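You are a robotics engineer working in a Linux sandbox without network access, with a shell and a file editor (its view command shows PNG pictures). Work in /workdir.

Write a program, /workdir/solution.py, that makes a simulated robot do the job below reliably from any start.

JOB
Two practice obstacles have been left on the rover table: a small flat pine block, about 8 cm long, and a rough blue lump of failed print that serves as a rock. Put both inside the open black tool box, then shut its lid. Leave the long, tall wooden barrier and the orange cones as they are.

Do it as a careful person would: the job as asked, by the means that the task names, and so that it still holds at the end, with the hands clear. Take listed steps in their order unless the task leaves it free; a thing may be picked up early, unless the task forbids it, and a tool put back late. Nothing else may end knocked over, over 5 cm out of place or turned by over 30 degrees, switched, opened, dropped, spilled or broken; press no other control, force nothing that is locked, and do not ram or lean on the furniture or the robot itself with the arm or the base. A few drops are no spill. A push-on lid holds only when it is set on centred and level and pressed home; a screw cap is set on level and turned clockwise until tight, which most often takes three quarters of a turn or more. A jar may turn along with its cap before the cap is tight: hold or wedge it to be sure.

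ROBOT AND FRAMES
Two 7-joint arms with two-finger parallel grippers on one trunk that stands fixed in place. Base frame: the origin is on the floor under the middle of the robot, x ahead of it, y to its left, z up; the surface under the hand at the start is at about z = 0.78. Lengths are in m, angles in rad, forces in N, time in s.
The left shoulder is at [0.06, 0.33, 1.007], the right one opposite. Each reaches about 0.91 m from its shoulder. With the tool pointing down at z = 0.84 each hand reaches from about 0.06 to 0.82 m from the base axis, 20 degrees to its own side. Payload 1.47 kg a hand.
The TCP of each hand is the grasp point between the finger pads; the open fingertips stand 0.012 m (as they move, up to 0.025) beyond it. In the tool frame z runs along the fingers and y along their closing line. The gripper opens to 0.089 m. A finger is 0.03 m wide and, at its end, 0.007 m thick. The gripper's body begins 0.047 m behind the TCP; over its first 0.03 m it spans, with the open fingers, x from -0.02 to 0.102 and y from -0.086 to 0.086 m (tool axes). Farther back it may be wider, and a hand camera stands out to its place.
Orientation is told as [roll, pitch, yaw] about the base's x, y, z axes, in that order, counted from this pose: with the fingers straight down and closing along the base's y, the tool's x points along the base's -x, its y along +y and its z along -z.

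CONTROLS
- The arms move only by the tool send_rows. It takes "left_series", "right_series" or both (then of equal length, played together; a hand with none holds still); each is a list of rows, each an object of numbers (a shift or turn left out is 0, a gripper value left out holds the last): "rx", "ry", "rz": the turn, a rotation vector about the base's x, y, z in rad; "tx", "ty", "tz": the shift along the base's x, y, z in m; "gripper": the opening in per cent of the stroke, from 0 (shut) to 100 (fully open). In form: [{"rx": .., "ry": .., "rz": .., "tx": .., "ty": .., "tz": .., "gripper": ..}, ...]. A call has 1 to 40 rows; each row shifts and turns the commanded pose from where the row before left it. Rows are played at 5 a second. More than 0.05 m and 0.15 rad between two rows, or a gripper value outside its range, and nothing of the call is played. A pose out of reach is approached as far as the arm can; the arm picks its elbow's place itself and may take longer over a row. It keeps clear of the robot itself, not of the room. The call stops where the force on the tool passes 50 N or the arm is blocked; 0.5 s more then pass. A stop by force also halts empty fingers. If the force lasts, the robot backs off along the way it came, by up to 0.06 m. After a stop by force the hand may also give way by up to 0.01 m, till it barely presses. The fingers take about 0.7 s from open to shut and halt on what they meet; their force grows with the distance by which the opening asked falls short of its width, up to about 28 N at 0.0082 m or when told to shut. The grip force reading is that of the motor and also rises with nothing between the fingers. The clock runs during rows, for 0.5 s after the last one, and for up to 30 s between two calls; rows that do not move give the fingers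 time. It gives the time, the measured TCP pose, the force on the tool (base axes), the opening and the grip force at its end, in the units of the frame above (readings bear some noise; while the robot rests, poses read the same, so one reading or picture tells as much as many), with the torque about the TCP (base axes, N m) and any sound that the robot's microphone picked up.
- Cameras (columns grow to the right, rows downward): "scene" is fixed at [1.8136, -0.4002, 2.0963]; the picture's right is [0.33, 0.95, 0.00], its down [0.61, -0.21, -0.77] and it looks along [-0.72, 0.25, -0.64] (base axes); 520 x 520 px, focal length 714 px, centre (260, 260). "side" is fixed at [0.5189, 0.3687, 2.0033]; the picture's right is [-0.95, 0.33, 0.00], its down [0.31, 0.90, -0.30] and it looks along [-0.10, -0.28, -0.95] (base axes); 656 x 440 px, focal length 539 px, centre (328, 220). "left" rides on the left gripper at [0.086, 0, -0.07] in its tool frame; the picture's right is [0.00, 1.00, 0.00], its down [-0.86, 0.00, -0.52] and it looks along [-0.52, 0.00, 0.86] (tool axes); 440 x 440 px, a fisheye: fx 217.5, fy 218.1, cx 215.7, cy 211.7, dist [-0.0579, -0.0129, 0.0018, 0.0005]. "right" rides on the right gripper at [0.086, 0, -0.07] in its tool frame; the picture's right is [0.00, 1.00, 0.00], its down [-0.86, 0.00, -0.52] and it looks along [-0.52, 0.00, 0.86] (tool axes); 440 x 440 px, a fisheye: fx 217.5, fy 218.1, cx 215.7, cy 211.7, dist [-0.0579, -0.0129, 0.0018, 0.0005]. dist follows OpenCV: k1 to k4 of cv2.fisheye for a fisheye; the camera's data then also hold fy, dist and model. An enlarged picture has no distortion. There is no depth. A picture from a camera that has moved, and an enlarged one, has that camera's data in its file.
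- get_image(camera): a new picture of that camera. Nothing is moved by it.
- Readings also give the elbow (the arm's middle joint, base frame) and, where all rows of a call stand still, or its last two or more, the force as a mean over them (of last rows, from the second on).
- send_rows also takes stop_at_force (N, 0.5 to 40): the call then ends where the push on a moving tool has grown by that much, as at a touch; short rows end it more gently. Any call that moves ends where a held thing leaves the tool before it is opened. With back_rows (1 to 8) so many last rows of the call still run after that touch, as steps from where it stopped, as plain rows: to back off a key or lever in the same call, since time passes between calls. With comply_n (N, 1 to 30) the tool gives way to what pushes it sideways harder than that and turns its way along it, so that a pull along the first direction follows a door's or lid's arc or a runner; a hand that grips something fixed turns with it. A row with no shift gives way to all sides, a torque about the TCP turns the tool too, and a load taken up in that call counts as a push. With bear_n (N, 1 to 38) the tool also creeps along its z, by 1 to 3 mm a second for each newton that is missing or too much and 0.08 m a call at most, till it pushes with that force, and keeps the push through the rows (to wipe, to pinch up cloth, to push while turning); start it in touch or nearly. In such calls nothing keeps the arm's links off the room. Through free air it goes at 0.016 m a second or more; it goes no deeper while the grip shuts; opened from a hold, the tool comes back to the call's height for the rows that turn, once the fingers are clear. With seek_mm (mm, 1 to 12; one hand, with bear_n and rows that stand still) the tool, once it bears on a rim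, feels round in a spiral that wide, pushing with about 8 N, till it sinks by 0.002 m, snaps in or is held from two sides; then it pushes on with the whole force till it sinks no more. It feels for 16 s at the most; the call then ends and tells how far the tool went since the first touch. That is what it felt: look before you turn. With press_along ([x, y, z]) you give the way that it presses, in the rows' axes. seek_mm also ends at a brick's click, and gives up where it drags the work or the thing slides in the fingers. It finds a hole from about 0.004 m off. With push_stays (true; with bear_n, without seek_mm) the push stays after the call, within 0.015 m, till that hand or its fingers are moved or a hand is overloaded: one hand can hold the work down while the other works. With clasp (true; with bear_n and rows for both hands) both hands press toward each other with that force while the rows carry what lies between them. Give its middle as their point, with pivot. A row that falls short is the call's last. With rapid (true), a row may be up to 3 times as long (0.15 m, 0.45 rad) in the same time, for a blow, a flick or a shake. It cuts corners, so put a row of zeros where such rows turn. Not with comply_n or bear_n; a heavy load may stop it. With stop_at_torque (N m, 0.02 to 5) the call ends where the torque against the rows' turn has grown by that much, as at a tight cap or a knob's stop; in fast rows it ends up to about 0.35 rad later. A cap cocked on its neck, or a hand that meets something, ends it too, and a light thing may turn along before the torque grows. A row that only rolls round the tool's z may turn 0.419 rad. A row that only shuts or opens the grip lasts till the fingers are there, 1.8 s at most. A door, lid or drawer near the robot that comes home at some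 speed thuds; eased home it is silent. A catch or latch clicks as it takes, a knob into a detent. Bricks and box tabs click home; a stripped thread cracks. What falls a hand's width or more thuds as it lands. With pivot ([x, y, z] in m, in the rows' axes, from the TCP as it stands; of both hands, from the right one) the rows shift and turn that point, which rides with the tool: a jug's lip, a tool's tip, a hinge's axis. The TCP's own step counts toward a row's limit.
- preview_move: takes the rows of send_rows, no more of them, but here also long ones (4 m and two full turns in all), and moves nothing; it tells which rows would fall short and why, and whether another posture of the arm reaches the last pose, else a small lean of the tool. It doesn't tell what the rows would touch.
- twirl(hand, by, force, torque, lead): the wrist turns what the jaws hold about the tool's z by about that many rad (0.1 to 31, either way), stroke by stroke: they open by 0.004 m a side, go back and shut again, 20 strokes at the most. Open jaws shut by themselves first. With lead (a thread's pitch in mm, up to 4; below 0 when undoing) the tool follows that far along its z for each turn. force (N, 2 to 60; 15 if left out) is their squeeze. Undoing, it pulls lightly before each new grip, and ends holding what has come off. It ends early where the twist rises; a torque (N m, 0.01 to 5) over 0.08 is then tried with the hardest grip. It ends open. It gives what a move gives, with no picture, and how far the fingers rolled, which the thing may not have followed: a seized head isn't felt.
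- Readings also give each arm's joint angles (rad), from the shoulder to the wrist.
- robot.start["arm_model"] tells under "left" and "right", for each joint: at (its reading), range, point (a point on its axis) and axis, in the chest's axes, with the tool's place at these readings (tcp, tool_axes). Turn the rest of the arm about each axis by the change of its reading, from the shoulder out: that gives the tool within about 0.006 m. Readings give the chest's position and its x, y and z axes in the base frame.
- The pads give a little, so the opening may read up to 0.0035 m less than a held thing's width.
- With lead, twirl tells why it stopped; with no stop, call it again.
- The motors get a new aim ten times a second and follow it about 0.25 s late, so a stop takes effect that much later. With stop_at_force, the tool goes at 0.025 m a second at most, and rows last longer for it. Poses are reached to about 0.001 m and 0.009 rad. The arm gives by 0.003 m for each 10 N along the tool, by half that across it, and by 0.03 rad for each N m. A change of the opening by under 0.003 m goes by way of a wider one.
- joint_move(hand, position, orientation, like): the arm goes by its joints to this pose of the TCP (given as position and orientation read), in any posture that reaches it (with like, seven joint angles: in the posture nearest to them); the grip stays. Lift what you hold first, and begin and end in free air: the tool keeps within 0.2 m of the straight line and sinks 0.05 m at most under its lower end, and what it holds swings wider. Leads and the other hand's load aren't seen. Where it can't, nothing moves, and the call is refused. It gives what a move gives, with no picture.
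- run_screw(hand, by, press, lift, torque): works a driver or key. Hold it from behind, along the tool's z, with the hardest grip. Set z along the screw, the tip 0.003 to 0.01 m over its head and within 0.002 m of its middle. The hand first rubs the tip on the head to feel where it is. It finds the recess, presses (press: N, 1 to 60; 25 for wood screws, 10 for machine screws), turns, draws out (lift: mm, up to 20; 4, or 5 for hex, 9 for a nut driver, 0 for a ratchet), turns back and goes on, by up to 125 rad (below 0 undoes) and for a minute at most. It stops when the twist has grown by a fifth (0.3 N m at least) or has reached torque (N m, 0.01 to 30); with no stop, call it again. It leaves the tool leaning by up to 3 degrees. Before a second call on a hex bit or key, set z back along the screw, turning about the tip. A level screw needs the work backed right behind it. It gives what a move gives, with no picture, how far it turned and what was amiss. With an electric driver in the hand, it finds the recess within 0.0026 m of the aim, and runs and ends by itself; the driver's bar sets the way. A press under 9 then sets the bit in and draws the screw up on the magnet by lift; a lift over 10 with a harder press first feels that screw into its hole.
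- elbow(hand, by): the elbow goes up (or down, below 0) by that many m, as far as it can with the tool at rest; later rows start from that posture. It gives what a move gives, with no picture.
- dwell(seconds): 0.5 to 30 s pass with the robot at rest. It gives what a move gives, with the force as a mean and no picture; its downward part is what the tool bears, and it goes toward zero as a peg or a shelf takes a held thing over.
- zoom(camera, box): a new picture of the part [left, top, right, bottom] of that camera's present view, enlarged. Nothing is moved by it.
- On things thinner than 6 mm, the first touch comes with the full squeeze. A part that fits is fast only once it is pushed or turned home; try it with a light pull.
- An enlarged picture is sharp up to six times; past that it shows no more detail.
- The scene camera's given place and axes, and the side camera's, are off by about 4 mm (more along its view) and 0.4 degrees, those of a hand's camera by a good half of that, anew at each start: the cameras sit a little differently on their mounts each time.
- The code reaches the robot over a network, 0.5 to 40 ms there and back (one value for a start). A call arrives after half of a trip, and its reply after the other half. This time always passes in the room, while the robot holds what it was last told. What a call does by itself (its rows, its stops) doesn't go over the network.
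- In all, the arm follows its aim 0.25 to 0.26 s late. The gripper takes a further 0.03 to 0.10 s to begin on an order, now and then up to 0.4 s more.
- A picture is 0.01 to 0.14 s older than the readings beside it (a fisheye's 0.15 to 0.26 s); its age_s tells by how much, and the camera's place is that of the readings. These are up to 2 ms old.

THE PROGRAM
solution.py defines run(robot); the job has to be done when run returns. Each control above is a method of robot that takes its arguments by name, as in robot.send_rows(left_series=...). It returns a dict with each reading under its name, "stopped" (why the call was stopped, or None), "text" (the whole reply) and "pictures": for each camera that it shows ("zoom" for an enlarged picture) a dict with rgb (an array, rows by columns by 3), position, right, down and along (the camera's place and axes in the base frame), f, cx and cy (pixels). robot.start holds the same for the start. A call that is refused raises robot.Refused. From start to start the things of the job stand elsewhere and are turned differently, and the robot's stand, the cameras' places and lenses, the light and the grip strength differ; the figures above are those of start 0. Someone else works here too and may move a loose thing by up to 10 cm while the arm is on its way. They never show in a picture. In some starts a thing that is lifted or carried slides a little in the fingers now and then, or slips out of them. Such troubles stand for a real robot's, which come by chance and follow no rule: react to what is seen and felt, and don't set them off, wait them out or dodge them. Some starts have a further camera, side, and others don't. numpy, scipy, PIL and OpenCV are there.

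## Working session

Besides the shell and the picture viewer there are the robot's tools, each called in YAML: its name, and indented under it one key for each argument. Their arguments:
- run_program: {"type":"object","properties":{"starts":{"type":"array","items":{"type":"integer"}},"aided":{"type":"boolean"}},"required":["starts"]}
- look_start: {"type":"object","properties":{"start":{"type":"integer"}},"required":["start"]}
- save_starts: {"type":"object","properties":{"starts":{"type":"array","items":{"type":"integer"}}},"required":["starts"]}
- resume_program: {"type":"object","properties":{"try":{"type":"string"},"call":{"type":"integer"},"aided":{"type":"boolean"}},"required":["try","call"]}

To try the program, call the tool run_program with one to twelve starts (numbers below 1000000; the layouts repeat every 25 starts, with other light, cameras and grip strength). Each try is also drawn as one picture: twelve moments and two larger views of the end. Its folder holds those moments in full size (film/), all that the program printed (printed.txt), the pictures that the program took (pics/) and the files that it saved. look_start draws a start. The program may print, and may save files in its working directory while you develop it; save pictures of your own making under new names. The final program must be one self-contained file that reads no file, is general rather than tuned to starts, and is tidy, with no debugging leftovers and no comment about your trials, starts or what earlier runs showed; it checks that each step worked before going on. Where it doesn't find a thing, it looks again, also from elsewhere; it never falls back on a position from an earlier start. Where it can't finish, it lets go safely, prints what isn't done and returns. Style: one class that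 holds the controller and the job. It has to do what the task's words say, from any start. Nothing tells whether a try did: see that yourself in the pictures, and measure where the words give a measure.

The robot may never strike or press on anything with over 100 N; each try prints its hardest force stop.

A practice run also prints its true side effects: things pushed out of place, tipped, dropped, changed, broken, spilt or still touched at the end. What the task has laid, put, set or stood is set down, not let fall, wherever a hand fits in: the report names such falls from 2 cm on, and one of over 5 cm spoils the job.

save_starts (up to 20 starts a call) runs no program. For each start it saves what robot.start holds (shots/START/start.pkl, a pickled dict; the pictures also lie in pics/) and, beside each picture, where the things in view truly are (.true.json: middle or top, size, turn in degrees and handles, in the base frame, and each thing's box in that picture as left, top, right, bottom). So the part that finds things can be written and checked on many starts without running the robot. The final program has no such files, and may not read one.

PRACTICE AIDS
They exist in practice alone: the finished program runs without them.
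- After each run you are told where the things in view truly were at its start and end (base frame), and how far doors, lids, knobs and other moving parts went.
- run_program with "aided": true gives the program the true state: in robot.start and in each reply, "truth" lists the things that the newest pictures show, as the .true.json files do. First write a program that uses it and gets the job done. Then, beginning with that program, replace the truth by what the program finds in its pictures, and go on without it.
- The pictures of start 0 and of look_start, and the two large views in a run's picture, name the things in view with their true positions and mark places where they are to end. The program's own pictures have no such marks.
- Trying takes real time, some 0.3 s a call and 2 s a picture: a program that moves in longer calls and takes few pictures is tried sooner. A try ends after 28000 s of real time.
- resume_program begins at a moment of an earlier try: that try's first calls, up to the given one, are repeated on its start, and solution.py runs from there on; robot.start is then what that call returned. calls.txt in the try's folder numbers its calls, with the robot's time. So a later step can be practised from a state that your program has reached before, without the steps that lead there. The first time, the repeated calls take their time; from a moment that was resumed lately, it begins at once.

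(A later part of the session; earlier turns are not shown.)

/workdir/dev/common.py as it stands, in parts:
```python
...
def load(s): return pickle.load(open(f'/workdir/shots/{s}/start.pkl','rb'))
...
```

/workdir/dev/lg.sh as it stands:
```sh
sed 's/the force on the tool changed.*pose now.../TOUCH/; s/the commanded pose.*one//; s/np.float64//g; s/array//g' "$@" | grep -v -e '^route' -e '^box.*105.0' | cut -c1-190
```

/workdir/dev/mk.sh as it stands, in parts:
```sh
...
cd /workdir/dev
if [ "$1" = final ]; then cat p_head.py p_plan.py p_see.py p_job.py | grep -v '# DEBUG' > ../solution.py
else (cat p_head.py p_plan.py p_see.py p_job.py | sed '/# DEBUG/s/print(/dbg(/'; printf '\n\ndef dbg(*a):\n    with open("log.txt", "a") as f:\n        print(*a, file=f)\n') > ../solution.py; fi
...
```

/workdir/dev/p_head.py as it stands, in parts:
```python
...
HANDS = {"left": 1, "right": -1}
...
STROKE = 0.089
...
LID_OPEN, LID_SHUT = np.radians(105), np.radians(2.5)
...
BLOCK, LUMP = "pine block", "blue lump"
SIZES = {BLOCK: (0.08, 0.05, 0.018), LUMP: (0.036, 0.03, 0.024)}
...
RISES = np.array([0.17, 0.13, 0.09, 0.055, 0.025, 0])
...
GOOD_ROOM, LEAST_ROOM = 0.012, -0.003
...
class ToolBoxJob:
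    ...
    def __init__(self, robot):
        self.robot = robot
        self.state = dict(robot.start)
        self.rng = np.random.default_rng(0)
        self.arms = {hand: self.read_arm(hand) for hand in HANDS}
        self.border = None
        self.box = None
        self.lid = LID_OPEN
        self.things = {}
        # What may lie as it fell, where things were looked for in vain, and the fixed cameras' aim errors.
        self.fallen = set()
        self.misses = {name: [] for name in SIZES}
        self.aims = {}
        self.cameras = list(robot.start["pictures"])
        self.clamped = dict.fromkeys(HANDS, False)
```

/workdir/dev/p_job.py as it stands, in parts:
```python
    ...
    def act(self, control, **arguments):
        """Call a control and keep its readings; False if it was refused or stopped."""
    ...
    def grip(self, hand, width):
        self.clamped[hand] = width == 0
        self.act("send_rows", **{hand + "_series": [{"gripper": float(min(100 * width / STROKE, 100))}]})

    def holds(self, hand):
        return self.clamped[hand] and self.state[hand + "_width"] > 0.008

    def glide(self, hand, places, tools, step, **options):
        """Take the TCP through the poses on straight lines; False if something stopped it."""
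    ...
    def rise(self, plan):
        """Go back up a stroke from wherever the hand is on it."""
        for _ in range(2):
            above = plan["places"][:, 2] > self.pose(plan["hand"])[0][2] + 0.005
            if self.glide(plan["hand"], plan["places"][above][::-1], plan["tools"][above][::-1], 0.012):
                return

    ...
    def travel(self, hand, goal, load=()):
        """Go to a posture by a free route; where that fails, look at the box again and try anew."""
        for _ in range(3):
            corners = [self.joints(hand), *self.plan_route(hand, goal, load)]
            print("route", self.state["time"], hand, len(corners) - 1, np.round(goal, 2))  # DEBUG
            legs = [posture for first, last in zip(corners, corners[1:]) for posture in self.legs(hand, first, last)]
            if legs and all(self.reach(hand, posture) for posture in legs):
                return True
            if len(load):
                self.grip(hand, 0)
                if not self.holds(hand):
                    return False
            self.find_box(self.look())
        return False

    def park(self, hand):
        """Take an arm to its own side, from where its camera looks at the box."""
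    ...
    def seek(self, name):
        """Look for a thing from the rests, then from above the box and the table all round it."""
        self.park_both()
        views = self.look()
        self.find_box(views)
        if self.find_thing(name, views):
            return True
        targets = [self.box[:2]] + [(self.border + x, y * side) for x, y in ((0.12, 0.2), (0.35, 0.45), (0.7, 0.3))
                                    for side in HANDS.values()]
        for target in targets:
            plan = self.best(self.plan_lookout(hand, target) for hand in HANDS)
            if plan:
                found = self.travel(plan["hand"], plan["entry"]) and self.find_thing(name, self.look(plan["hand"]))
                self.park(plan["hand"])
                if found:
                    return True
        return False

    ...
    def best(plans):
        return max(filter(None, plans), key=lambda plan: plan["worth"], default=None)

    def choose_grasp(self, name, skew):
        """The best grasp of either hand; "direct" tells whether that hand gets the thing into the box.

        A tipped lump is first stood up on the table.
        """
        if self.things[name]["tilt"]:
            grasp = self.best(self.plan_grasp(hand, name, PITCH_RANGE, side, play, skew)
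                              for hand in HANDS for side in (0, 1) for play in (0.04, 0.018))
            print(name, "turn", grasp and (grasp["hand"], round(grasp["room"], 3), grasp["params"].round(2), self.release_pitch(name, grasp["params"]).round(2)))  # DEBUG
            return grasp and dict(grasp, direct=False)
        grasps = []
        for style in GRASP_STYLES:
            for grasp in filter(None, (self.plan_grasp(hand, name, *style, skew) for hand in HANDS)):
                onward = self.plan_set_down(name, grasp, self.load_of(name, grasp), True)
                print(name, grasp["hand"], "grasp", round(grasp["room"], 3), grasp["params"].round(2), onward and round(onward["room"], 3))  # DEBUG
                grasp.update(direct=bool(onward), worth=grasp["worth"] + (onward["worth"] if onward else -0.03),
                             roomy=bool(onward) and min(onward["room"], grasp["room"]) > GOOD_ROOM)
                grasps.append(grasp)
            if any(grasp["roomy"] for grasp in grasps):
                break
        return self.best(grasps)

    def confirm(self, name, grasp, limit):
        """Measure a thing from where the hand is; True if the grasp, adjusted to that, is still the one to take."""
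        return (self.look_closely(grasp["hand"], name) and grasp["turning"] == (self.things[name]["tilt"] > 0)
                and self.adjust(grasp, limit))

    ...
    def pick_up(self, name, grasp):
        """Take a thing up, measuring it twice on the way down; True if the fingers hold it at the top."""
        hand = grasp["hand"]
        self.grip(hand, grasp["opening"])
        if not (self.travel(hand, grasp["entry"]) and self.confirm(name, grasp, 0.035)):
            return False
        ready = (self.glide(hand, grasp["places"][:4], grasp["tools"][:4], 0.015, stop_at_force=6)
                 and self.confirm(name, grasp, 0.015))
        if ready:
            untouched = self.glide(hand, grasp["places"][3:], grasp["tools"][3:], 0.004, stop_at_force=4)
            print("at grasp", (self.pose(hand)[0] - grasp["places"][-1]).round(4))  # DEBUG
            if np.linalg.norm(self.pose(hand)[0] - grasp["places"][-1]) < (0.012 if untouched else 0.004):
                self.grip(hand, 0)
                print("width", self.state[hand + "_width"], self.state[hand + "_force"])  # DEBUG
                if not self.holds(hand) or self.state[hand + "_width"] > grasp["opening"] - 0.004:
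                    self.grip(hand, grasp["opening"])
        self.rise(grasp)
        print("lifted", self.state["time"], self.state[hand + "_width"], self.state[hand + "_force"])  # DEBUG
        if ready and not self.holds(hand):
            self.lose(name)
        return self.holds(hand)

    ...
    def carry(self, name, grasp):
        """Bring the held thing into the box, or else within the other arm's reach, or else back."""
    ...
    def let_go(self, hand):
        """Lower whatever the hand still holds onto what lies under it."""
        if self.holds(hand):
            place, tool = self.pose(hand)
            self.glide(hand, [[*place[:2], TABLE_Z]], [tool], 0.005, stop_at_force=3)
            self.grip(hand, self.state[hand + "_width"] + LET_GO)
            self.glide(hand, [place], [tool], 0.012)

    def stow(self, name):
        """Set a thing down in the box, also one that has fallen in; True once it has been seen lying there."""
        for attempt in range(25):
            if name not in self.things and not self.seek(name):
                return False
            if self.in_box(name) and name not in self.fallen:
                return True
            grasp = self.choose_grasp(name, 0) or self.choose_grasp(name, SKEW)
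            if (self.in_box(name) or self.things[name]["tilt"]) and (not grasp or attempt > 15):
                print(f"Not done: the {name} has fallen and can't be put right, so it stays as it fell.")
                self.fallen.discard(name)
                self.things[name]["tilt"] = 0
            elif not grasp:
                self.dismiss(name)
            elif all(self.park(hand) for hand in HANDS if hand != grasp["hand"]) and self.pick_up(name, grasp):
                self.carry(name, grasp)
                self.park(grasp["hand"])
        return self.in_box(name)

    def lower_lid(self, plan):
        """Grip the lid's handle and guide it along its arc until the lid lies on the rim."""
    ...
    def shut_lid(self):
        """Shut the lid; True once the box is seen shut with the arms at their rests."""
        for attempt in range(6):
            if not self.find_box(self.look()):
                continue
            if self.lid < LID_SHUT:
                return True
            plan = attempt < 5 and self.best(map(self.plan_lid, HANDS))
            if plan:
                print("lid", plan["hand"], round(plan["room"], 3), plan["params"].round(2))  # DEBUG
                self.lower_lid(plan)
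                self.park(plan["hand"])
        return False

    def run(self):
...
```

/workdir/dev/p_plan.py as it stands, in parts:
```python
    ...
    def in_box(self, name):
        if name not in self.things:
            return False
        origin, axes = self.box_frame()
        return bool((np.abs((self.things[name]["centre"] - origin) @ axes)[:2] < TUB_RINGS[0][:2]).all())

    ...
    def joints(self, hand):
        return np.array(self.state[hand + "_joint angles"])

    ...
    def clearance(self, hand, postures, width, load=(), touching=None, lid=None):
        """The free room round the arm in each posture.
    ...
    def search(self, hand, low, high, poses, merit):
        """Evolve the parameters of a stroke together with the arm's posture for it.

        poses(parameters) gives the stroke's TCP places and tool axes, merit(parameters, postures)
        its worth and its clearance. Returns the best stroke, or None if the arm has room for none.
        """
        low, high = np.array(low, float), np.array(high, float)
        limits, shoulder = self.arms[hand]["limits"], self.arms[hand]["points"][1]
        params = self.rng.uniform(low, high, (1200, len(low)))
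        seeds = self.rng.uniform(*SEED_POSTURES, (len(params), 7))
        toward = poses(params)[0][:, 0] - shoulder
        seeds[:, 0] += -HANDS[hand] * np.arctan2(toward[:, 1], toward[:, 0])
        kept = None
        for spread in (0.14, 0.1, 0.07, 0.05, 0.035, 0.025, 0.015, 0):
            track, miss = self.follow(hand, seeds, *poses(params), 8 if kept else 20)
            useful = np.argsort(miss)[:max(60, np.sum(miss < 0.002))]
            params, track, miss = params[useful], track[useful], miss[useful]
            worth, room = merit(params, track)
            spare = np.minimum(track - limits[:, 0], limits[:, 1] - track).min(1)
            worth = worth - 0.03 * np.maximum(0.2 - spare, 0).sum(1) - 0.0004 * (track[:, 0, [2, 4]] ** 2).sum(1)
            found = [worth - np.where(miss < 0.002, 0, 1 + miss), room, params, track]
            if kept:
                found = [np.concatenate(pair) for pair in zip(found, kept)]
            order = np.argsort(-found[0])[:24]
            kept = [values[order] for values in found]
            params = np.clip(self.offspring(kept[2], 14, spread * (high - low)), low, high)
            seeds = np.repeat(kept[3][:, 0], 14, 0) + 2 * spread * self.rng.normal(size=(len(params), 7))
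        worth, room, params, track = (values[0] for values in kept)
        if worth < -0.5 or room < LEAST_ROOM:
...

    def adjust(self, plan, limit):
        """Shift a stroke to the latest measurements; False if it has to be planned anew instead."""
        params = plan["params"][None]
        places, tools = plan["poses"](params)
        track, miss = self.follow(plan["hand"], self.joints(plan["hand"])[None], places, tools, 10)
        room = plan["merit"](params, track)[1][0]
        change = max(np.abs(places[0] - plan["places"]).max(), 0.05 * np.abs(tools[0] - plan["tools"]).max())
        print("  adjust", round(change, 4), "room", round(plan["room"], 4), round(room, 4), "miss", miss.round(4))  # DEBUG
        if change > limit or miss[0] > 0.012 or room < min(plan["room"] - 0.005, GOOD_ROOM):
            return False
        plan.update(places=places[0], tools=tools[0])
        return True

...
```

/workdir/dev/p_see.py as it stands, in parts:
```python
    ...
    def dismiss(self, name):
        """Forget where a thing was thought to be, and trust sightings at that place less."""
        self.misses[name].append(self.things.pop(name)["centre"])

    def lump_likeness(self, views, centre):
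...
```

View /tmp/a.png

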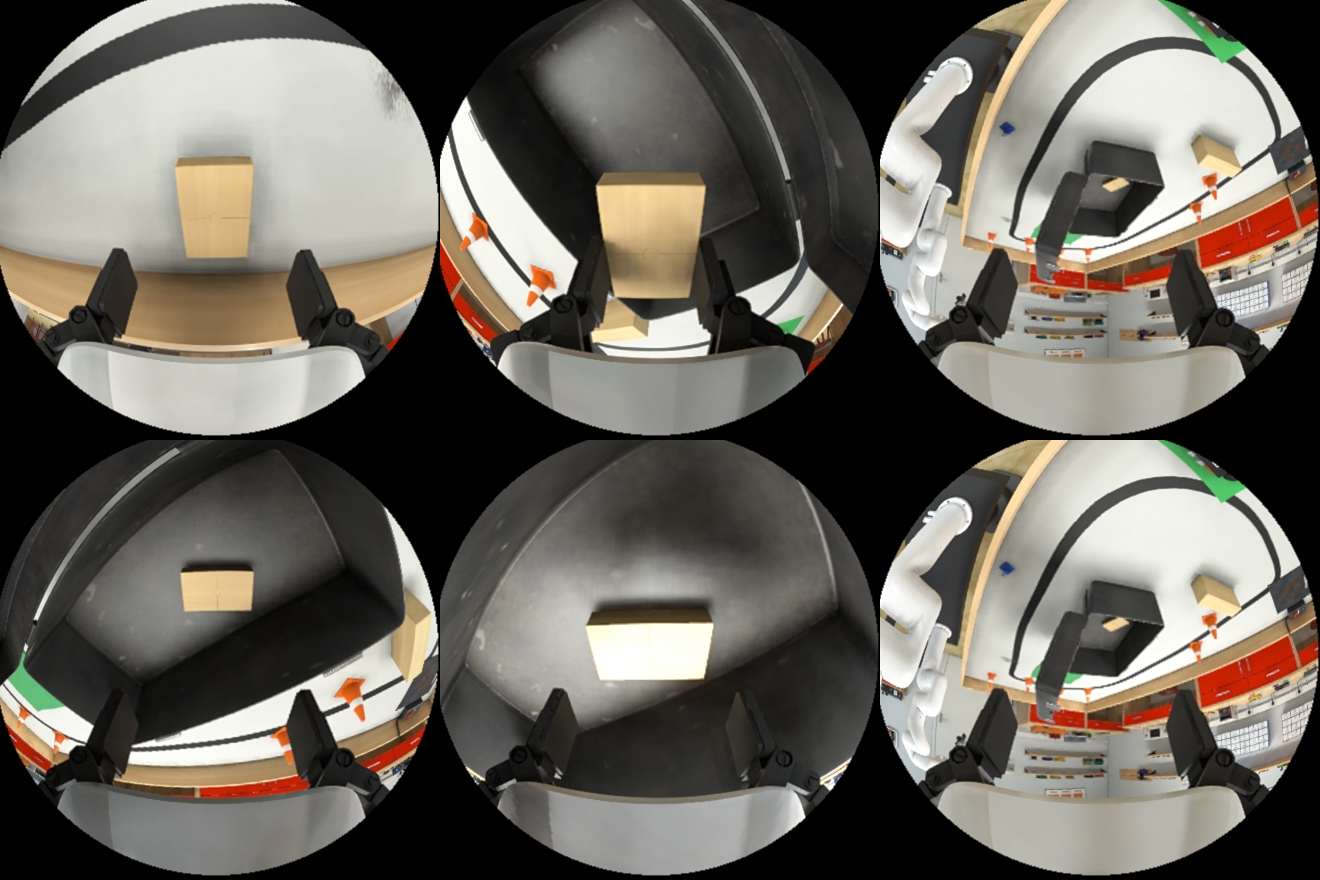

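```bash
cd /workdir; sh dev/lg.sh runs/030_start87/log.txt | grep -v -e '^   ->' -e '^width' -e '^at grasp' -e adjust -e '^[0-9]' | cut -c1-150; echo ----; grep -n -e route -e off -e '!' runs/030_start91/log.txt | cut -c1-120
```

```text
find pine block [('right', [0.392, -0.251], 0.05), ('left', [0.385, -0.249], 0.04), ('right', [0.391, -0.249], 0.12), ('left', [0.386, -0.248], 0.08),
find blue lump [('right', [0.473, 0.316], 0.05), ('left', [0.466, 0.311], 0.0), ('right', [0.473, 0.318], 0.04), ('left', [0.467, 0.311], 0.02), ('sce
pine block left grasp 0.042 [ 0.18 -0.    0.    0.    0.  ] 0.018
pine block right grasp 0.043 [ 0.17 -0.11  0.   -0.01  0.  ] 0.022
close pine block [([0.386, -0.25], 0, [0.082, 0.054])]
close pine block [([0.4694, -0.2894], 9, [0.087, 0.053])]
lifted 52.5 0.0888 [0.3, 0.0, -0.5]
pine block right grasp 0.042 [-0.5  -0.02 -0.01 -0.    0.  ] 0.022
close pine block [([0.4734, -0.2872], 9, [0.083, 0.056])]
close pine block [([0.4757, -0.2873], 8, [0.084, 0.057])]
lifted 75.1 0.0888 [0.6, 0.4, 0.5]
pine block right grasp 0.039 [-0.97 -0.01 -0.01 -0.01  0.  ] 0.022
close pine block [([0.4732, -0.2872], 9, [0.083, 0.056])]
close pine block [([0.4759, -0.287], 9, [0.085, 0.058])]
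lifted 91.8 0.0888 [-0.2, -0.9, -0.2]
pine block right grasp 0.039 [-1.   -0.01 -0.01  0.    0.  ] 0.022
close pine block [([0.4732, -0.2873], 9, [0.083, 0.056])]
close pine block [([0.4757, -0.2869], 9, [0.084, 0.058])]
lifted 108.0 0.0888 [-0.2, 0.1, 0.2]
pine block right grasp 0.039 [-0.73 -0.02 -0.   -0.    0.  ] 0.022
close pine block [([0.4731, -0.287], 9, [0.083, 0.057])]
close pine block [([0.4759, -0.2868], 9, [0.084, 0.058])]
  ! 142.9 send_rows stopped in row 8 (right hand): the held thing left the tool;  0.0888 0.0
lifted 145.6 0.0 [0.9, -0.1, 0.0]
find pine block [('scene', [0.466, -0.296], 0.08), ('right', [0.472, -0.282], 0.09), ('left', [1.027, -0.533], 0.36), ('left', [0.466, -0.272], 0.63),
pine block left grasp 0.044 [-0.82 -0.19 -0.07  0.12  0.  ] 0.004
pine block right grasp 0.042 [-0.52 -0.03 -0.01  0.    0.  ] 0.021
close pine block [([0.4728, -0.2878], 11, [0.084, 0.056])]
close pine block [([0.4752, -0.2871], 11, [0.084, 0.058])]
lifted 188.9 0.0886 [0.0, -0.1, 0.5]
pine block right grasp 0.039 [-0.69 -0.01 -0.   -0.    0.  ] 0.023
close pine block [([0.4727, -0.2873], 12, [0.084, 0.056])]
close pine block [([0.4751, -0.2868], 11, [0.084, 0.057])]
lifted 219.1 0.0886 [0.3, 0.1, 0.2]
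pine block right grasp 0.039 [-0.75 -0.01 -0.01 -0.01  0.  ] 0.023
close pine block [([0.4723, -0.2873], 11, [0.084, 0.056])]
close pine block [([0.4751, -0.2871], 11, [0.084, 0.057])]
lifted 235.2 0.0886 [0.0, 0.1, -1.2]
pine block right grasp 0.04 [-0.32 -0.02 -0.   -0.01  0.  ] 0.021
close pine block [([0.4729, -0.2871], 11, [0.083, 0.056])]
close pine block [([0.4754, -0.2868], 11, [0.084, 0.058])]
lifted 251.3 0.0886 [-0.1, 1.1, 0.1]
pine block right grasp 0.039 [-0.78 -0.01 -0.02 -0.01  0.  ] 0.021
close pine block [([0.4723, -0.2876], 11, [0.084, 0.056])]
close pine block [([0.475, -0.2872], 11, [0.084, 0.057])]
lifted 267.3 0.0886 [0.4, 0.1, 0.9]
pine block right grasp 0.041 [-0.59 -0.03 -0.02  0.    0.  ] 0.022
close pine block [([0.4726, -0.2873], 11, [0.083, 0.057])]
close pine block [([0.4753, -0.2869], 11, [0.084, 0.058])]
  ! 301.7 send_rows stopped in row 7 (right hand): the held thing left the tool;  0.0888 0.0
lifted 304.6 0.0 [0.4, 0.1, 0.5]
find pine block [('scene', [0.466, -0.296], 0.08), ('right', [1.098, 0.57], 0.65), ('right', [0.472, -0.282], 0.09), ('left', [1.026, -0.533], 0.35), 
pine block left grasp 0.044 [-0.3  -0.19 -0.05  0.12  0.  ] 0.003
pine block right grasp 0.042 [-0.77 -0.02 -0.   -0.01  0.  ] 0.023
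close pine block [([0.4728, -0.2879], 11, [0.083, 0.056])]
close pine block [([0.4754, -0.2873], 12, [0.084, 0.058])]
lifted 340.8 0.0889 [0.2, -0.5, 0.4]
pine block right grasp 0.041 [-0.73 -0.02 -0.01  0.01  0.  ] 0.022
close pine block [([0.4729, -0.2872], 12, [0.084, 0.057])]
close pine block [([0.4755, -0.287], 12, [0.084, 0.058])]
  ! 375.1 send_rows stopped in row 7 (right hand): the held thing left the tool;  0.0888 0.0
lifted 378.1 0.0 [0.1, 0.1, 0.5]
find pine block [('scene', [0.465, -0.296], 0.08), ('right', [0.472, -0.283], 0.08), ('left', [1.027, -0.531], 0.35), ('left', [0.466, -0.277], 0.57),
pine block left grasp 0.044 [-0.54 -0.2  -0.05  0.12  0.  ] 0.002
pine block right grasp 0.042 [-0.7  -0.01 -0.01  0.    0.  ] 0.021
close pine block [([0.4726, -0.2891], 11, [0.083, 0.056])]
close pine block [([0.475, -0.2882], 11, [0.084, 0.057])]
lifted 415.4 0.0884 [-0.7, -1.2, -0.3]
pine block right grasp 0.04 [-0.51 -0.02 -0.01 -0.    0.  ] 0.023
close pine block [([0.4727, -0.2883], 12, [0.084, 0.056])]
close pine block [([0.4752, -0.2881], 12, [0.084, 0.057])]
lifted 431.4 0.0884 [-0.5, 0.2, 0.2]
pine block right grasp 0.04 [-0.93 -0.02  0.01 -0.02  0.  ] 0.022
close pine block [([0.4729, -0.2882], 12, [0.083, 0.056])]
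close pine block [([0.4752, -0.2883], 11, [0.084, 0.057])]
lifted 447.9 0.0884 [0.4, 0.4, -0.8]
pine block right grasp 0.04 [-0.64 -0.02 -0.   -0.01  0.  ] 0.022
close pine block [([0.4723, -0.2888], 11, [0.083, 0.056])]
close pine block [([0.4753, -0.2883], 11, [0.084, 0.058])]
lifted 463.8 0.0884 [0.0, 0.6, 0.1]
pine block right grasp 0.039 [-0.39 -0.   -0.02 -0.03  0.  ] 0.022
close pine block [([0.4725, -0.2884], 11, [0.083, 0.056])]
close pine block [([0.4749, -0.2883], 11, [0.084, 0.057])]
lifted 480.7 0.0884 [-0.5, 0.4, 0.8]
pine block right grasp 0.04 [-0.66 -0.01 -0.01  0.01  0.  ] 0.022
close pine block [([0.4728, -0.2887], 11, [0.083, 0.056])]
close pine block [([0.4752, -0.2885], 12, [0.084, 0.057])]
lifted 496.7 0.0884 [0.4, 0.4, 0.0]
pine block right grasp 0.041 [-0.05 -0.02 -0.01  0.01  0.  ] 0.022
close pine block [([0.4724, -0.2886], 12, [0.083, 0.056])]
close pine block [([0.4755, -0.2883], 11, [0.084, 0.058])]
lifted 512.7 0.0884 [0.1, -0.4, -0.6]
pine block right grasp 0.04 [-0.13 -0.02 -0.01 -0.    0.  ] 0.022
close pine block [([0.4725, -0.2886], 12, [0.084, 0.057])]
close pine block [([0.4749, -0.2883], 11, [0.084, 0.057])]
lifted 548.7 0.0501 [-0.1, 0.1, -0.6]
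set ((0.022), ([-0.02, -0.  ,  2.55,  0.02,  0.08, -0.22,  0.04]))
  ! 573.4 send_rows stopped in row 15 (right hand): TOUCHone 0.0888 0.0501
at floor [-0.0014  0.0004  0.0019] [0.4, -0.2, 0.7] 0.0501
close pine block [([0.738, -0.1345], -25, [0.087, 0.057])]
blue lump left grasp 0.044 [ 0.17 -0.   -0.   -0.    0.  ] 0.019
blue lump right grasp 0.045 [ 0.11  0.23 -0.02 -0.03  0.  ] 0.023
close blue lump [([0.4713, 0.3114], 13, [0.037, 0.031])]
close blue lump [([0.4703, 0.3104], 13, [0.037, 0.033])]
lifted 620.6 0.03 [0.6, -0.8, -1.1]
set ((0.024), ([-0.11,  0.  ,  2.42,  0.07, -0.16,  0.25, -0.04]))
  ! 639.0 send_rows stopped in row 10 (right hand): TOUCHone 0.0888 0.03
at floor [ 0.0048 -0.0002  0.0095] [-0.8, 0.3, -0.4] 0.03
close blue lump [([0.6504, -0.1419], -34, [0.04, 0.035])]
find pine block [('scene', [0.741, -0.158], 0.13), ('left', [1.022, -0.529], 0.44), ('side', [0.734, -0.14], 0.12)]
find blue lump [('scene', [0.656, -0.174], 0.28), ('side', [0.647, -0.145], 0.1)]
lid right 0.028 [-0.04  0.73 -0.35 -0.2  -0.01]
at handle [0.0005 0.0011 0.0003] [-0.3, -0.5, 1.0]
handle 0.0224 [0.5, 0.4, 0.9] [0.01, 0.0, -0.03]
  ! 703.4 send_rows  click 0.0888 0.0221
box [ 0.7578 -0.1294  0.1582] 2.3 [0.87, 0.29, 0.29]
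box [ 0.7587 -0.131   0.1577] -0.4 [0.93, 0.34, 0.93]
----
2:route 3.2 left 1 [-1.01 -0.18 -0.08  1.62  0.5   1.92  1.23]
3:route 15.4 right 1 [-1.01 -0.18 -0.08  1.62  0.51  1.92  1.23]
9:route 38.2 left 3 [ 1.03  0.29  0.01  1.65 -0.    1.2   1.03]
20:route 66.6 left 8 [ 0.11  0.77  0.41  0.95 -0.21  1.44  0.36]
22:route 82.0 left 5 [ 0.11  0.77  0.41  0.95 -0.21  1.44  0.36]
25:  ! 113.6 send_rows stopped in row 15 (left hand): the force on the tool changed by as much as was asked; the command
30:route 121.3 left 1 [-1.01 -0.18 -0.08  1.62  0.5   1.92  1.23]
32:route 130.8 left 1 [-0.15 -0.34 -0.    2.35 -0.    1.13 -1.32]
41:route 152.9 left 3 [-2.03 -1.5   0.93  2.35  1.04  1.96  0.53]
52:route 177.0 left 6 [ 0.41  0.34 -0.13  1.56  0.06  1.3  -0.86]
55:  ! 201.2 send_rows stopped in row 14 (left hand): the force on the tool changed by as much as was asked; the command
60:route 208.8 left 1 [-1.01 -0.18 -0.08  1.62  0.5   1.92  1.23]
66:route 227.4 left 4 [ 1.31  1.36 -0.51  0.65 -1.08  1.88  0.32]
74:  ! 265.6 send_rows  click 0.0223 0.0889
77:route 269.2 left 1 [-1.01 -0.18 -0.08  1.62  0.5   1.92  1.23]
```

```bash
cd /workdir; grep -A8 'lifted 75.1' runs/030_start87/log.txt | cut -c1-150; grep adjust runs/030_start87/log.txt | awk '{printf "%s|%s>%s|%s  ", $2,$4,$5,$7}' | cut -c1-1800; echo; cat runs/0{17,24,29,30}*/log.txt | grep adjust | awk '{gsub(/[][]/,"",$7); if ($7+0>0.002) print $7}' | sort -n | tr '\n' ' '
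```

```text
lifted 75.1 0.0888 [0.6, 0.4, 0.5]
pine block right grasp 0.039 [-0.97 -0.01 -0.01 -0.01  0.  ] 0.022
route 80.3 right 1 [-1.14 -0.49  1.09  2.21  0.47  1.2   2.71]
close pine block [([0.4732, -0.2872], 9, [0.083, 0.056])]
   -> [ 0.4732 -0.2872]
  adjust 0.0026 room 0.0388 0.0413 miss [0.]
close pine block [([0.4759, -0.287], 9, [0.085, 0.058])]
   -> [ 0.4759 -0.287 ]
  adjust 0.0028 room 0.0388 0.0398 miss [0.3087]
0.006|0.043>0.043|[0.]  0.0834|0.043>-0.0203|[0.]  0.004|0.042>0.042|[0.]  0.0023|0.042>0.0413|[1.]  0.0026|0.0388>0.0413|[0.]  0.0028|0.0388>0.0398|[0.3087]  0.0027|0.0387>0.0414|[0.]  0.0025|0.0387>0.0398|[0.3]  0.0026|0.0393>0.0419|[0.]  0.0029|0.0393>0.0391|[0.0063]  0.0059|0.0421>0.0421|[0.]  0.0025|0.0421>0.0409|[0.0142]  0.0025|0.0393>0.0418|[0.]  0.0024|0.0393>0.0402|[0.2705]  0.0028|0.0386>0.0415|[0.]  0.0028|0.0386>0.0396|[0.271]  0.0022|0.0402>0.042|[0.]  0.0024|0.0402>0.041|[0.2711]  0.0031|0.0394>0.0419|[0.]  0.0027|0.0394>0.0414|[0.2712]  0.0024|0.0412>0.0421|[0.]  0.0027|0.0412>0.0408|[0.0025]  0.0059|0.042>0.042|[0.]  0.0026|0.042>0.0412|[0.2594]  0.0026|0.0405>0.042|[0.]  0.0026|0.0405>0.0404|[0.]  0.0058|0.0419>0.0419|[0.]  0.0024|0.0419>0.0413|[0.2687]  0.0024|0.0403>0.0419|[0.]  0.0025|0.0403>0.0412|[0.2626]  0.0023|0.0405>0.042|[0.]  0.0023|0.0405>0.041|[0.2678]  0.0029|0.0405>0.042|[0.]  0.003|0.0405>0.0413|[0.2686]  0.0028|0.0386>0.0414|[0.]  0.0024|0.0386>0.0404|[0.2701]  0.0021|0.0402>0.0419|[0.]  0.0025|0.0402>0.041|[0.262]  0.0028|0.0409>0.042|[0.]  0.0031|0.0409>0.0418|[0.2691]  0.003|0.04>0.0419|[0.]  0.0023|0.04>0.0406|[0.]  0.0008|0.0223>0.0223|[0.]  0.0052|0.0454>0.0454|[0.]  0.001|0.0454>0.0454|[0.]  0.0004|0.0237>0.0237|[0.]  0.0003|0.0281>0.028|[0.]  

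0.0025 0.0035 0.0039 0.005 0.0057 0.0063 0.0074 0.0077 0.0142 0.0217 0.023 0.0698 0.2594 0.262 0.2626 0.2678 0.2686 0.2687 0.2691 0.2701 0.2705 0.271 0.2711 0.2712 0.3 0.3087 1. 1. 
```

```bash
cd /workdir; awk '$2>78 && $2<92' runs/030_start87/calls.txt | tr '\n' ';'; cat > solution.py <<'E'
import numpy as np
def run(robot):
    s = robot.start
    print(np.round(s["right_joint angles"], 2), s["right_position"], s["right_orientation"])
    for k in range(3):
        r = robot.send_rows(right_series=[{"tz": -0.0035}] * 4)
        print(np.round(r["right_joint angles"], 2), r["right_position"], r["right_orientation"], r["stopped"])
E
python - <<'E'
import pickle,glob,numpy as np
d=pickle.load(open(glob.glob('/workdir/shots/*/start.pkl')[0],'rb')); print(np.round(d['arm_model']['right']['range'],2).tolist())
E
```

```text
50 80.3 s send_rows;51 81.4 s joint_move;52 82.4 s dwell;53 82.5 s get_image;54 87.9 s send_rows;55 88.9 s dwell;56 89.0 s get_image;57 91.8 s send_rows;[[-3.05, 3.05], [-2.02, 2.06], [-3.05, 3.05], [-0.05, 3.16], [-3.05, 3.05], [-1.66, 3.11], [-3.05, 3.05]]
```

resume_program:
  try: "030_start87"
  call: 56

```text
start 87: the program ran to its end; ended at 93 s after 3 calls; force stops 0; side effects: none; picture: runs/031_start87/film.png
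truly, at the start (base frame, m): pine block middle [0.39, -0.25, 0.789], turned 180.0 degrees; tool box top [0.761, -0.127, 0.784], turned -171.0 degrees; failed print middle [0.473, 0.311, 0.792], turned -168.0 degrees; tool box lid middle [0.788, -0.3, 0.997], turned to 105.0 degrees (shut 0.0, open 105.0)
truly, at the end (base frame, m): pine block middle [0.471, -0.287, 0.789], turned -171.0 degrees; tool box top [0.761, -0.127, 0.784], turned -171.0 degrees; failed print middle [0.473, 0.311, 0.792], turned -168.0 degrees; tool box lid middle [0.788, -0.3, 0.997], turned to 105.0 degrees (shut 0.0, open 105.0); green cloth middle [0.749, -0.452, 0.783]; tool box middle [0.761, -0.127, 0.841], turned -171.0 degrees; rover power switch middle [0.392, 0.704, 0.836], turned to -12.0 degrees (shut -12.0, open 12.0); rover go button middle [0.45, 0.695, 0.838], slid to -0.0 (shut 0.0, open 0.003); rover right wheel middle [0.357, 0.71, 0.812], turned to 0.0 degrees (shut 0.0, open 360.0); marker cone middle [0.65, -0.66, 0.824], turned -146.0 degrees; rover mode dial middle [0.425, 0.785, 0.844], turned to 0.0 degrees (shut 0.0, open 60.0); rover middle [0.425, 0.739, 0.807], turned 0.0 degrees; rover left wheel middle [0.493, 0.71, 0.812], turned to 0.0 degrees (shut 0.0, open 360.0)
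truly, parts that move: tool box lid turns from 0 (shut) to 105 (open) degrees: 105 at the start, 105 to 105 on the way, 105 at the end; rover power switch turns from -12 (shut) to 12 (open) degrees: -12 at the start, -12 to -12 on the way, -12 at the end; rover go button slides from 0 (shut) to 3 (open) mm: -0 at the start, -0 to -0 on the way, -0 at the end; rover right wheel turns from 0 (shut) to 360 (open) degrees: 0 at the start, 0 to 0 on the way, 0 at the end; rover mode dial turns from 0 (shut) to 60 (open) degrees: 0 at the start, 0 to 0 on the way, 0 at the end; rover left wheel turns from 0 (shut) to 360 (open) degrees: 0 at the start, 0 to 0 on the way, 0 at the end
[-1.38 -0.32  1.46  2.4   0.44  0.81  2.76] [0.4707, -0.2878, 0.8602] [0.0, -0.014, 0.148]
[-1.47 -0.3   1.57  2.41  0.44  0.76  2.77] [0.4713, -0.2873, 0.8463] [0.0, -0.014, 0.148] None
[-1.58 -0.3   1.69  2.42  0.46  0.72  2.75] [0.4714, -0.2876, 0.8318] [0.0, -0.014, 0.148] None
[-1.67 -0.32  1.78  2.43  0.51  0.69  2.72] [0.4715, -0.2881, 0.8185] [0.0, -0.014, 0.148] None
```

```bash
cd /workdir/dev; mkdir -p old/v22; cp p_*.py old/v22/; python - <<'E'
def sub(f,a,b):
    s=open(f).read(); assert s.count(a)==1,(f,a,s.count(a)); open(f,'w').write(s.replace(a,b))
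sub('p_plan.py','''    def adjust(self, plan, limit):
        """Shift a stroke to the latest measurements; False if it has to be planned anew instead."""
''','''    def adjust(self, plan, limit, at=0):
        """Shift a stroke to the latest measurements; False if it has to be planned anew instead.

        The hand stands at the stroke's pose of that number, and only the rest is checked.
        """
''')
sub('p_plan.py','''self.joints(plan["hand"])[None], places, tools, 10)''','''self.joints(plan["hand"])[None], places[:, at:], tools[:, at:], 10)''')
sub('p_plan.py','''            found = [worth - np.where(miss''','''            for posture in self.setbacks[hand]:
                worth = worth - 0.005 * (np.abs(track[:, 0] - posture).max(1) < 0.5)
            found = [worth - np.where(miss''')
sub('p_plan.py','''        its worth and its clearance. Returns the best stroke, or None if the arm has room for none.
''','''        its worth and its clearance; strokes like one that came to nothing are worth less.
        Returns the best stroke, or None if the arm has room for none.
''')
sub('p_head.py','''        # What may lie as it fell, where things were looked for in vain, and the fixed cameras' aim errors.
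        self.fallen = set()
        self.misses = {name: [] for name in SIZES}
        self.aims = {}
''','''        # What may lie as it fell, where things were looked for in vain, the postures
        # from which strokes came to nothing, and the fixed cameras' aim errors.
        self.fallen = set()
        self.misses = {name: [] for name in SIZES}
        self.setbacks = {hand: [] for hand in HANDS}
        self.aims = {}
''')
sub('p_see.py','''        """Forget where a thing was thought to be, and trust sightings at that place less."""
        self.misses[name].append(self.things.pop(name)["centre"])
''','''        """Forget where a thing was thought to be; outside the box, trust sightings at that place less."""
        if not self.in_box(name):
            self.misses[name].append(self.things[name]["centre"])
        del self.things[name]
''')
sub('p_job.py','''                grasp.update(direct=bool(onward), worth=grasp["worth"] + (onward["worth"] if onward else -0.03),
                             roomy=bool(onward) and min(onward["room"], grasp["room"]) > GOOD_ROOM)
''','''                grasp.update(direct=bool(onward), worth=grasp["worth"] + (onward["worth"] if onward else -0.03),
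                             roomy=bool(onward) and min(onward["room"], grasp["room"],
                                                        grasp["opening"] - grasp["width"]) > GOOD_ROOM)
''')
sub('p_job.py','''    def confirm(self, name, grasp, limit):''','''    def confirm(self, name, grasp, limit, at=0):''')
sub('p_job.py','''                and self.adjust(grasp, limit))''','''                and self.adjust(grasp, limit, at))''')
sub('p_job.py','''        ready = (self.glide(hand, grasp["places"][:4], grasp["tools"][:4], 0.015, stop_at_force=6)
                 and self.confirm(name, grasp, 0.015))
''','''        # Deep in the dark box the camera's exposure bleaches the block, so there the first measure has to do.
        ready = (self.glide(hand, grasp["places"][:4], grasp["tools"][:4], 0.015, stop_at_force=6)
                 and (name == BLOCK and self.in_box(name) or self.confirm(name, grasp, 0.015, 3)))
''')
E
cd /workdir; cat runs/0{17,24,29,30}*/log.txt | grep -A3 'at floor' | grep 'close pine' | sed 's/.*, \[0/[0/' | sort | uniq -c | sort -k2 | awk '{printf "%s %s%s ",$1,$2,$3}'
```

```text
1 [0.08,0.055])] 1 [0.083,0.054])] 1 [0.084,0.054])] 1 [0.084,0.057])] 1 [0.085,0.052])] 1 [0.085,0.054])] 2 [0.085,0.055])] 1 [0.085,0.056])] 4 [0.085,0.057])] 2 [0.085,0.058])] 1 [0.086,0.054])] 2 [0.086,0.055])] 2 [0.086,0.057])] 3 [0.086,0.058])] 1 [0.087,0.056])] 2 [0.087,0.057])] 2 [0.087,0.058])] 1 [0.087,0.059])] 1 [0.088,0.06])] 1 [0.089,0.058])] 1 [0.089,0.061])] 
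```

```bash
cd /workdir/dev; python - <<'E'
def sub(f,a,b):
    s=open(f).read(); assert s.count(a)==1,(f,a,s.count(a)); open(f,'w').write(s.replace(a,b))
sub('p_job.py','''                self.carry(name, grasp)
                self.park(grasp["hand"])
''','''                self.carry(name, grasp)
                self.park(grasp["hand"])
            else:
                self.setbacks[grasp["hand"]].append(grasp["entry"])
''')
sub('p_job.py','''            if not self.holds(hand):
                break
        self.let_go(hand)
''','''            if not self.holds(hand):
                break
            if plan:
                self.setbacks[hand].append(plan["entry"])
        self.let_go(hand)
''')
sub('p_job.py','''            plan = attempt < 5 and self.best(map(self.plan_lid, HANDS))
''','''            if plan:
                self.setbacks[plan["hand"]].append(plan["entry"])
            plan = attempt < 5 and self.best(map(self.plan_lid, HANDS))
''')
sub('p_job.py','''        for attempt in range(6):
            if not self.find_box''','''        plan = None
        for attempt in range(6):
            if not self.find_box''')
E
cat pr10.py; cat probe.sh
```

```text
def truth_of(j, name):
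    n = {"blue lump": "failed print"}.get(name, name)
    for cam in j.cameras:
        for t in j.robot.get_image(camera=cam).get("truth", []):
            if t["name"] == n:
                return {k: v for k, v in t.items() if k not in ("box",)}


class Dropper(ToolBoxJob):
    drops = {"pine block": 1, "blue lump": 1}
    fall_at = None

    def carry(self, name, grasp):
        self.carried, self.up = name, grasp["tools"][-1].T @ UP
        self.armed = self.drops[name] > 0
        super().carry(name, grasp)
        self.armed = False

    def legs(self, hand, first, last):
        return super().legs(hand, first, last)

    def plan_route(self, hand, goal, load):
        route = super().plan_route(hand, goal, load)
        if len(load) and getattr(self, "armed", False) and route:
            corners = [self.joints(hand), *route]
            Q = np.concatenate([np.linspace(a, b, 20) for a, b in zip(corners, corners[1:])])
            P = self.forward(hand, Q)[0]
            s = np.concatenate([[0], np.cumsum(np.linalg.norm(np.diff(P, axis=0), axis=1))])
            i = int(np.searchsorted(s, np.random.default_rng().uniform(0.97, 0.999) * s[-1]))
            self.fall_at = Q[i]
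            return corners[1:i // 20 + 1] + [Q[i]]
        return route

    def reach(self, hand, posture):
        ok = super().reach(hand, posture)
        if self.fall_at is not None and np.abs(posture - self.fall_at).max() < 1e-6 and self.holds(hand):
            place, tool = self.pose(hand)
            self.act("send_rows", **{hand + "_series": [{"gripper": float(min(100 * (self.state[hand + "_width"] + 0.012) / STROKE, 100))}]})
            self.act("dwell", seconds=1.0)
            self.grip(hand, 0)
            self.drops[self.carried] -= 1
            self.fall_at, self.armed = None, False
            t = truth_of(self, self.carried)
            print("DROP", self.carried, place.round(2), "tilt", round(np.degrees(np.arccos(min((tool @ self.up)[2], 1)))), "->", t and (t["centre"], t["tilt"]))
            if True: self.drops[self.carried] = 0
            return False
        return ok

    def set_down(self, name, plan, load):
        before = truth_of(self, name) if name in self.fallen else None
        ok = super().set_down(name, plan, load)
        if True:
            t = truth_of(self, name)
            print("SET", round(self.state["time"]), ok, before and before["tilt"], "->", t and (t["centre"], t["tilt"]))
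        return ok


def run(robot):
    Dropper(robot).run()
# probe.sh FILE: solution.py = development build with FILE's run() appended
sh /workdir/dev/mk.sh; cat /workdir/dev/$1 >> /workdir/solution.py
```

```bash
cd /workdir/dev; python - <<'E'
def sub(f,a,b):
    s=open(f).read(); assert s.count(a)==1,(f,a,s.count(a)); open(f,'w').write(s.replace(a,b))
sub('p_job.py','''            if plan:
                self.setbacks[plan["hand"]].append(plan["entry"])
            plan = attempt < 5''','''            plan = attempt < 5''')
sub('p_job.py','''        plan = None
        for attempt in range(6):''','''        for attempt in range(6):''')
sub('p_job.py','''                self.lower_lid(plan)
''','''                self.lower_lid(plan)
                if self.lid > LID_SHUT:
                    self.setbacks[plan["hand"]].append(plan["entry"])
''')
E
cat > pr11.py <<'E'


def truth_of(j, name):
    n = {"blue lump": "failed print"}.get(name, name)
    for cam in j.cameras:
        for t in j.robot.get_image(camera=cam).get("truth", []):
            if t["name"] == n:
                return np.round(t["centre"], 3).tolist(), t["tilt"]


class Dropper(ToolBoxJob):
    drops = {"pine block": 1, "blue lump": 1}

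    def set_down(self, name, plan, load):
        hand = plan["hand"]
        if self.drops[name] and plan["places"][-1, 2] > 0 and "opening" not in plan and len(plan["params"]) == 7:
            self.drops[name] = 0
            k = int(np.random.default_rng().integers(2, 6))
            self.glide(hand, plan["places"][:k], plan["tools"][:k], 0.015, stop_at_force=5)
            self.act("send_rows", **{hand + "_series": [{"gripper": float(100 * (self.state[hand + "_width"] + 0.01) / STROKE)}]})
            self.act("dwell", seconds=1.0)
            self.grip(hand, 0)
            print("DROP", name, RISES[k - 1], truth_of(self, name))
            self.rise(plan)
            return False
        ok = super().set_down(name, plan, load)
        print("SET", round(self.state["time"]), ok, truth_of(self, name))
        return ok


def run(robot):
    Dropper(robot).run()
E
sh probe.sh pr11.py
```

```text
(no output)
```

run_program:
  starts: [77,87,56,83]
  aided: true

```text
start 77: the program ran to its end; ended at 823 s after 488 calls; force stops 0; side effects: none; picture: runs/032_start77/film.png
truly, at the start (base frame, m): pine block middle [0.39, -0.15, 0.789], turned 180.0 degrees; tool box top [0.666, 0.186, 0.784], turned 112.0 degrees; failed print middle [0.28, 0.247, 0.792], turned 156.0 degrees; tool box lid middle [0.504, 0.121, 0.997], turned to 105.0 degrees (shut 0.0, open 105.0)
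truly, at the end (base frame, m): tool box lid middle [0.665, 0.184, 0.947], turned to -0.0 degrees (shut 0.0, open 105.0); marker cone middle [0.42, -0.65, 0.824], turned -95.0 degrees; rover go button middle [0.45, 0.795, 0.838], slid to -0.0 (shut 0.0, open 0.003)
truly, parts that move: tool box lid turns from 0 (shut) to 105 (open) degrees: 105 at the start, -0 to 105 on the way, -0 at the end; rover power switch turns from -12 (shut) to 12 (open) degrees: -12 at the start, -12 to -12 on the way, -12 at the end; rover go button slides from 0 (shut) to 3 (open) mm: -0 at the start, -0 to -0 on the way, -0 at the end; rover left wheel turns from 0 (shut) to 360 (open) degrees: 0 at the start, 0 to 0 on the way, 0 at the end; rover right wheel turns from 0 (shut) to 360 (open) degrees: 0 at the start, 0 to 0 on the way, 0 at the end; rover mode dial turns from 0 (shut) to 60 (open) degrees: 0 at the start, 0 to 0 on the way, 0 at the end
DROP pine block 0.025 ([0.628, 0.264, 0.793], 0)
The pine block is not in the fingers; looking for it again.
The pine block is not in the fingers; looking for it again.
SET 260 True ([0.638, 0.248, 0.793], 0)
The blue lump is not in the fingers; looking for it again.
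DROP blue lump 0.09 ([0.344, -0.365, 0.794], 114)
The blue lump is not in the fingers; looking for it again.
SET 540 False ([0.263, -0.105, 0.792], 0)
The blue lump is not in the fingers; looking for it again.
SET 746 True ([0.64, 0.321, 0.796], 0)
Both things are in the tool box and its lid is shut.

start 87: the program ran to its end; ended at 462 s after 309 calls; force stops 0; side effects: none; picture: runs/032_start87/film.png
truly, at the start (base frame, m): pine block middle [0.39, -0.25, 0.789], turned 180.0 degrees; tool box top [0.761, -0.127, 0.784], turned -171.0 degrees; failed print middle [0.473, 0.311, 0.792], turned -168.0 degrees; tool box lid middle [0.788, -0.3, 0.997], turned to 105.0 degrees (shut 0.0, open 105.0)
truly, at the end (base frame, m): tool box lid middle [0.761, -0.128, 0.947], turned to -0.0 degrees (shut 0.0, open 105.0); rover power switch middle [0.392, 0.704, 0.836], turned to -12.0 degrees (shut -12.0, open 12.0); rover go button middle [0.45, 0.695, 0.838], slid to -0.0 (shut 0.0, open 0.003); rover right wheel middle [0.357, 0.71, 0.812], turned to 0.0 degrees (shut 0.0, open 360.0); rover mode dial middle [0.425, 0.785, 0.844], turned to 0.0 degrees (shut 0.0, open 60.0); rover middle [0.425, 0.739, 0.807], turned 0.0 degrees; marker cone middle [0.42, -0.75, 0.824], turned -95.0 degrees; rover left wheel middle [0.493, 0.71, 0.812], turned to 0.0 degrees (shut 0.0, open 360.0)
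truly, parts that move: tool box lid turns from 0 (shut) to 105 (open) degrees: 105 at the start, -0 to 105 on the way, -0 at the end; rover power switch turns from -12 (shut) to 12 (open) degrees: -12 at the start, -12 to -12 on the way, -12 at the end; rover go button slides from 0 (shut) to 3 (open) mm: -0 at the start, -0 to -0 on the way, -0 at the end; rover right wheel turns from 0 (shut) to 360 (open) degrees: 0 at the start, 0 to 0 on the way, 0 at the end; rover mode dial turns from 0 (shut) to 60 (open) degrees: 0 at the start, 0 to 0 on the way, 0 at the end; rover left wheel turns from 0 (shut) to 360 (open) degrees: 0 at the start, 0 to 0 on the way, 0 at the end
DROP pine block 0.13 ([0.664, -0.15, 0.793], 0)
The pine block is not in the fingers; looking for it again.
SET 174 True ([0.692, -0.149, 0.793], 0)
The blue lump is not in the fingers; looking for it again.
DROP blue lump 0.055 ([0.627, -0.123, 0.796], 0)
The blue lump is not in the fingers; looking for it again.
SET 385 True ([0.778, -0.128, 0.796], 0)
Both things are in the tool box and its lid is shut.

start 56: the program ran to its end; ended at 1026 s after 513 calls; force stops 0; side effects: none; picture: runs/032_start56/film.png
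truly, at the start (base frame, m): pine block middle [0.34, -0.2, 0.789], turned 180.0 degrees; tool box top [0.755, 0.032, 0.784], turned 8.0 degrees; failed print middle [0.386, 0.217, 0.792], turned -50.0 degrees; tool box lid middle [0.73, 0.204, 0.997], turned to 105.0 degrees (shut 0.0, open 105.0)
truly, at the end (base frame, m): tool box lid middle [0.758, 0.028, 0.947], turned to -0.0 degrees (shut 0.0, open 105.0); rover power switch middle [0.342, 0.754, 0.836], turned to -12.0 degrees (shut -12.0, open 12.0); rover go button middle [0.4, 0.745, 0.838], slid to -0.0 (shut 0.0, open 0.003); marker cone middle [0.37, -0.7, 0.824], turned -95.0 degrees; rover right wheel middle [0.307, 0.76, 0.812], turned to 0.0 degrees (shut 0.0, open 360.0); rover mode dial middle [0.375, 0.835, 0.844], turned to 0.0 degrees (shut 0.0, open 60.0); rover middle [0.375, 0.789, 0.807], turned 0.0 degrees; rover left wheel middle [0.443, 0.76, 0.812], turned to 0.0 degrees (shut 0.0, open 360.0)
truly, parts that move: tool box lid turns from 0 (shut) to 105 (open) degrees: 105 at the start, -0 to 105 on the way, -0 at the end; rover go button slides from 0 (shut) to 3 (open) mm: -0 at the start, -0 to -0 on the way, -0 at the end; rover power switch turns from -12 (shut) to 12 (open) degrees: -12 at the start, -12 to -12 on the way, -12 at the end; rover right wheel turns from 0 (shut) to 360 (open) degrees: 0 at the start, 0 to 0 on the way, 0 at the end; rover mode dial turns from 0 (shut) to 60 (open) degrees: 0 at the start, 0 to 0 on the way, 0 at the end; rover left wheel turns from 0 (shut) to 360 (open) degrees: 0 at the start, 0 to 0 on the way, 0 at the end
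DROP pine block 0.13 ([0.633, 0.048, 0.793], 0)
The pine block is not in the fingers; looking for it again.
SET 171 True ([0.647, 0.031, 0.793], 0)
The blue lump is not in the fingers; looking for it again.
DROP blue lump 0.055 ([0.711, 0.041, 0.796], 0)
The blue lump is not in the fingers; looking for it again.
The blue lump is not in the fingers; looking for it again.
The blue lump is not in the fingers; looking for it again.
The blue lump is not in the fingers; looking for it again.
The blue lump is not in the fingers; looking for it again.
The blue lump is not in the fingers; looking for it again.
The blue lump is not in the fingers; looking for it again.
The blue lump is not in the fingers; looking for it again.
The blue lump is not in the fingers; looking for it again.
Not done: the blue lump has fallen and can't be put right, so it stays as it fell.
Both things are in the tool box and its lid is shut.

start 83: the program ran to its end; ended at 715 s after 371 calls; force stops 0; side effects: none; picture: runs/032_start83/film.png
truly, at the start (base frame, m): pine block middle [0.39, -0.25, 0.789], turned -180.0 degrees; tool box top [0.751, 0.042, 0.784], turned 105.0 degrees; failed print middle [0.271, 0.303, 0.792], turned -175.0 degrees; tool box lid middle [0.583, -0.005, 0.997], turned to 105.0 degrees (shut 0.0, open 105.0)
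truly, at the end (base frame, m): tool box lid middle [0.753, 0.043, 0.947], turned to -0.0 degrees (shut 0.0, open 105.0); rover power switch middle [0.392, 0.704, 0.836], turned to -12.0 degrees (shut -12.0, open 12.0); rover go button middle [0.45, 0.695, 0.838], slid to -0.0 (shut 0.0, open 0.003); rover right wheel middle [0.357, 0.71, 0.812], turned to 0.0 degrees (shut 0.0, open 360.0); rover mode dial middle [0.425, 0.785, 0.844], turned to 0.0 degrees (shut 0.0, open 60.0); rover middle [0.425, 0.739, 0.807], turned 0.0 degrees; marker cone middle [0.42, -0.75, 0.824], turned -95.0 degrees; rover left wheel middle [0.493, 0.71, 0.812], turned to 0.0 degrees (shut 0.0, open 360.0)
truly, parts that move: tool box lid turns from 0 (shut) to 105 (open) degrees: 105 at the start, -0 to 105 on the way, -0 at the end; rover power switch turns from -12 (shut) to 12 (open) degrees: -12 at the start, -12 to -12 on the way, -12 at the end; rover go button slides from 0 (shut) to 3 (open) mm: -0 at the start, -0 to -0 on the way, -0 at the end; rover right wheel turns from 0 (shut) to 360 (open) degrees: 0 at the start, 0 to 0 on the way, 0 at the end; rover mode dial turns from 0 (shut) to 60 (open) degrees: 0 at the start, 0 to 0 on the way, 0 at the end; rover left wheel turns from 0 (shut) to 360 (open) degrees: 0 at the start, 0 to 0 on the way, 0 at the end
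DROP pine block 0.025 ([0.717, 0.14, 0.793], 0)
The pine block is not in the fingers; looking for it again.
SET 154 True ([0.739, 0.12, 0.793], 0)
DROP blue lump 0.13 ([0.713, 0.067, 0.796], 0)
The blue lump is not in the fingers; looking for it again.
SET 642 True ([0.742, 0.039, 0.796], 0)
Both things are in the tool box and its lid is shut.
```

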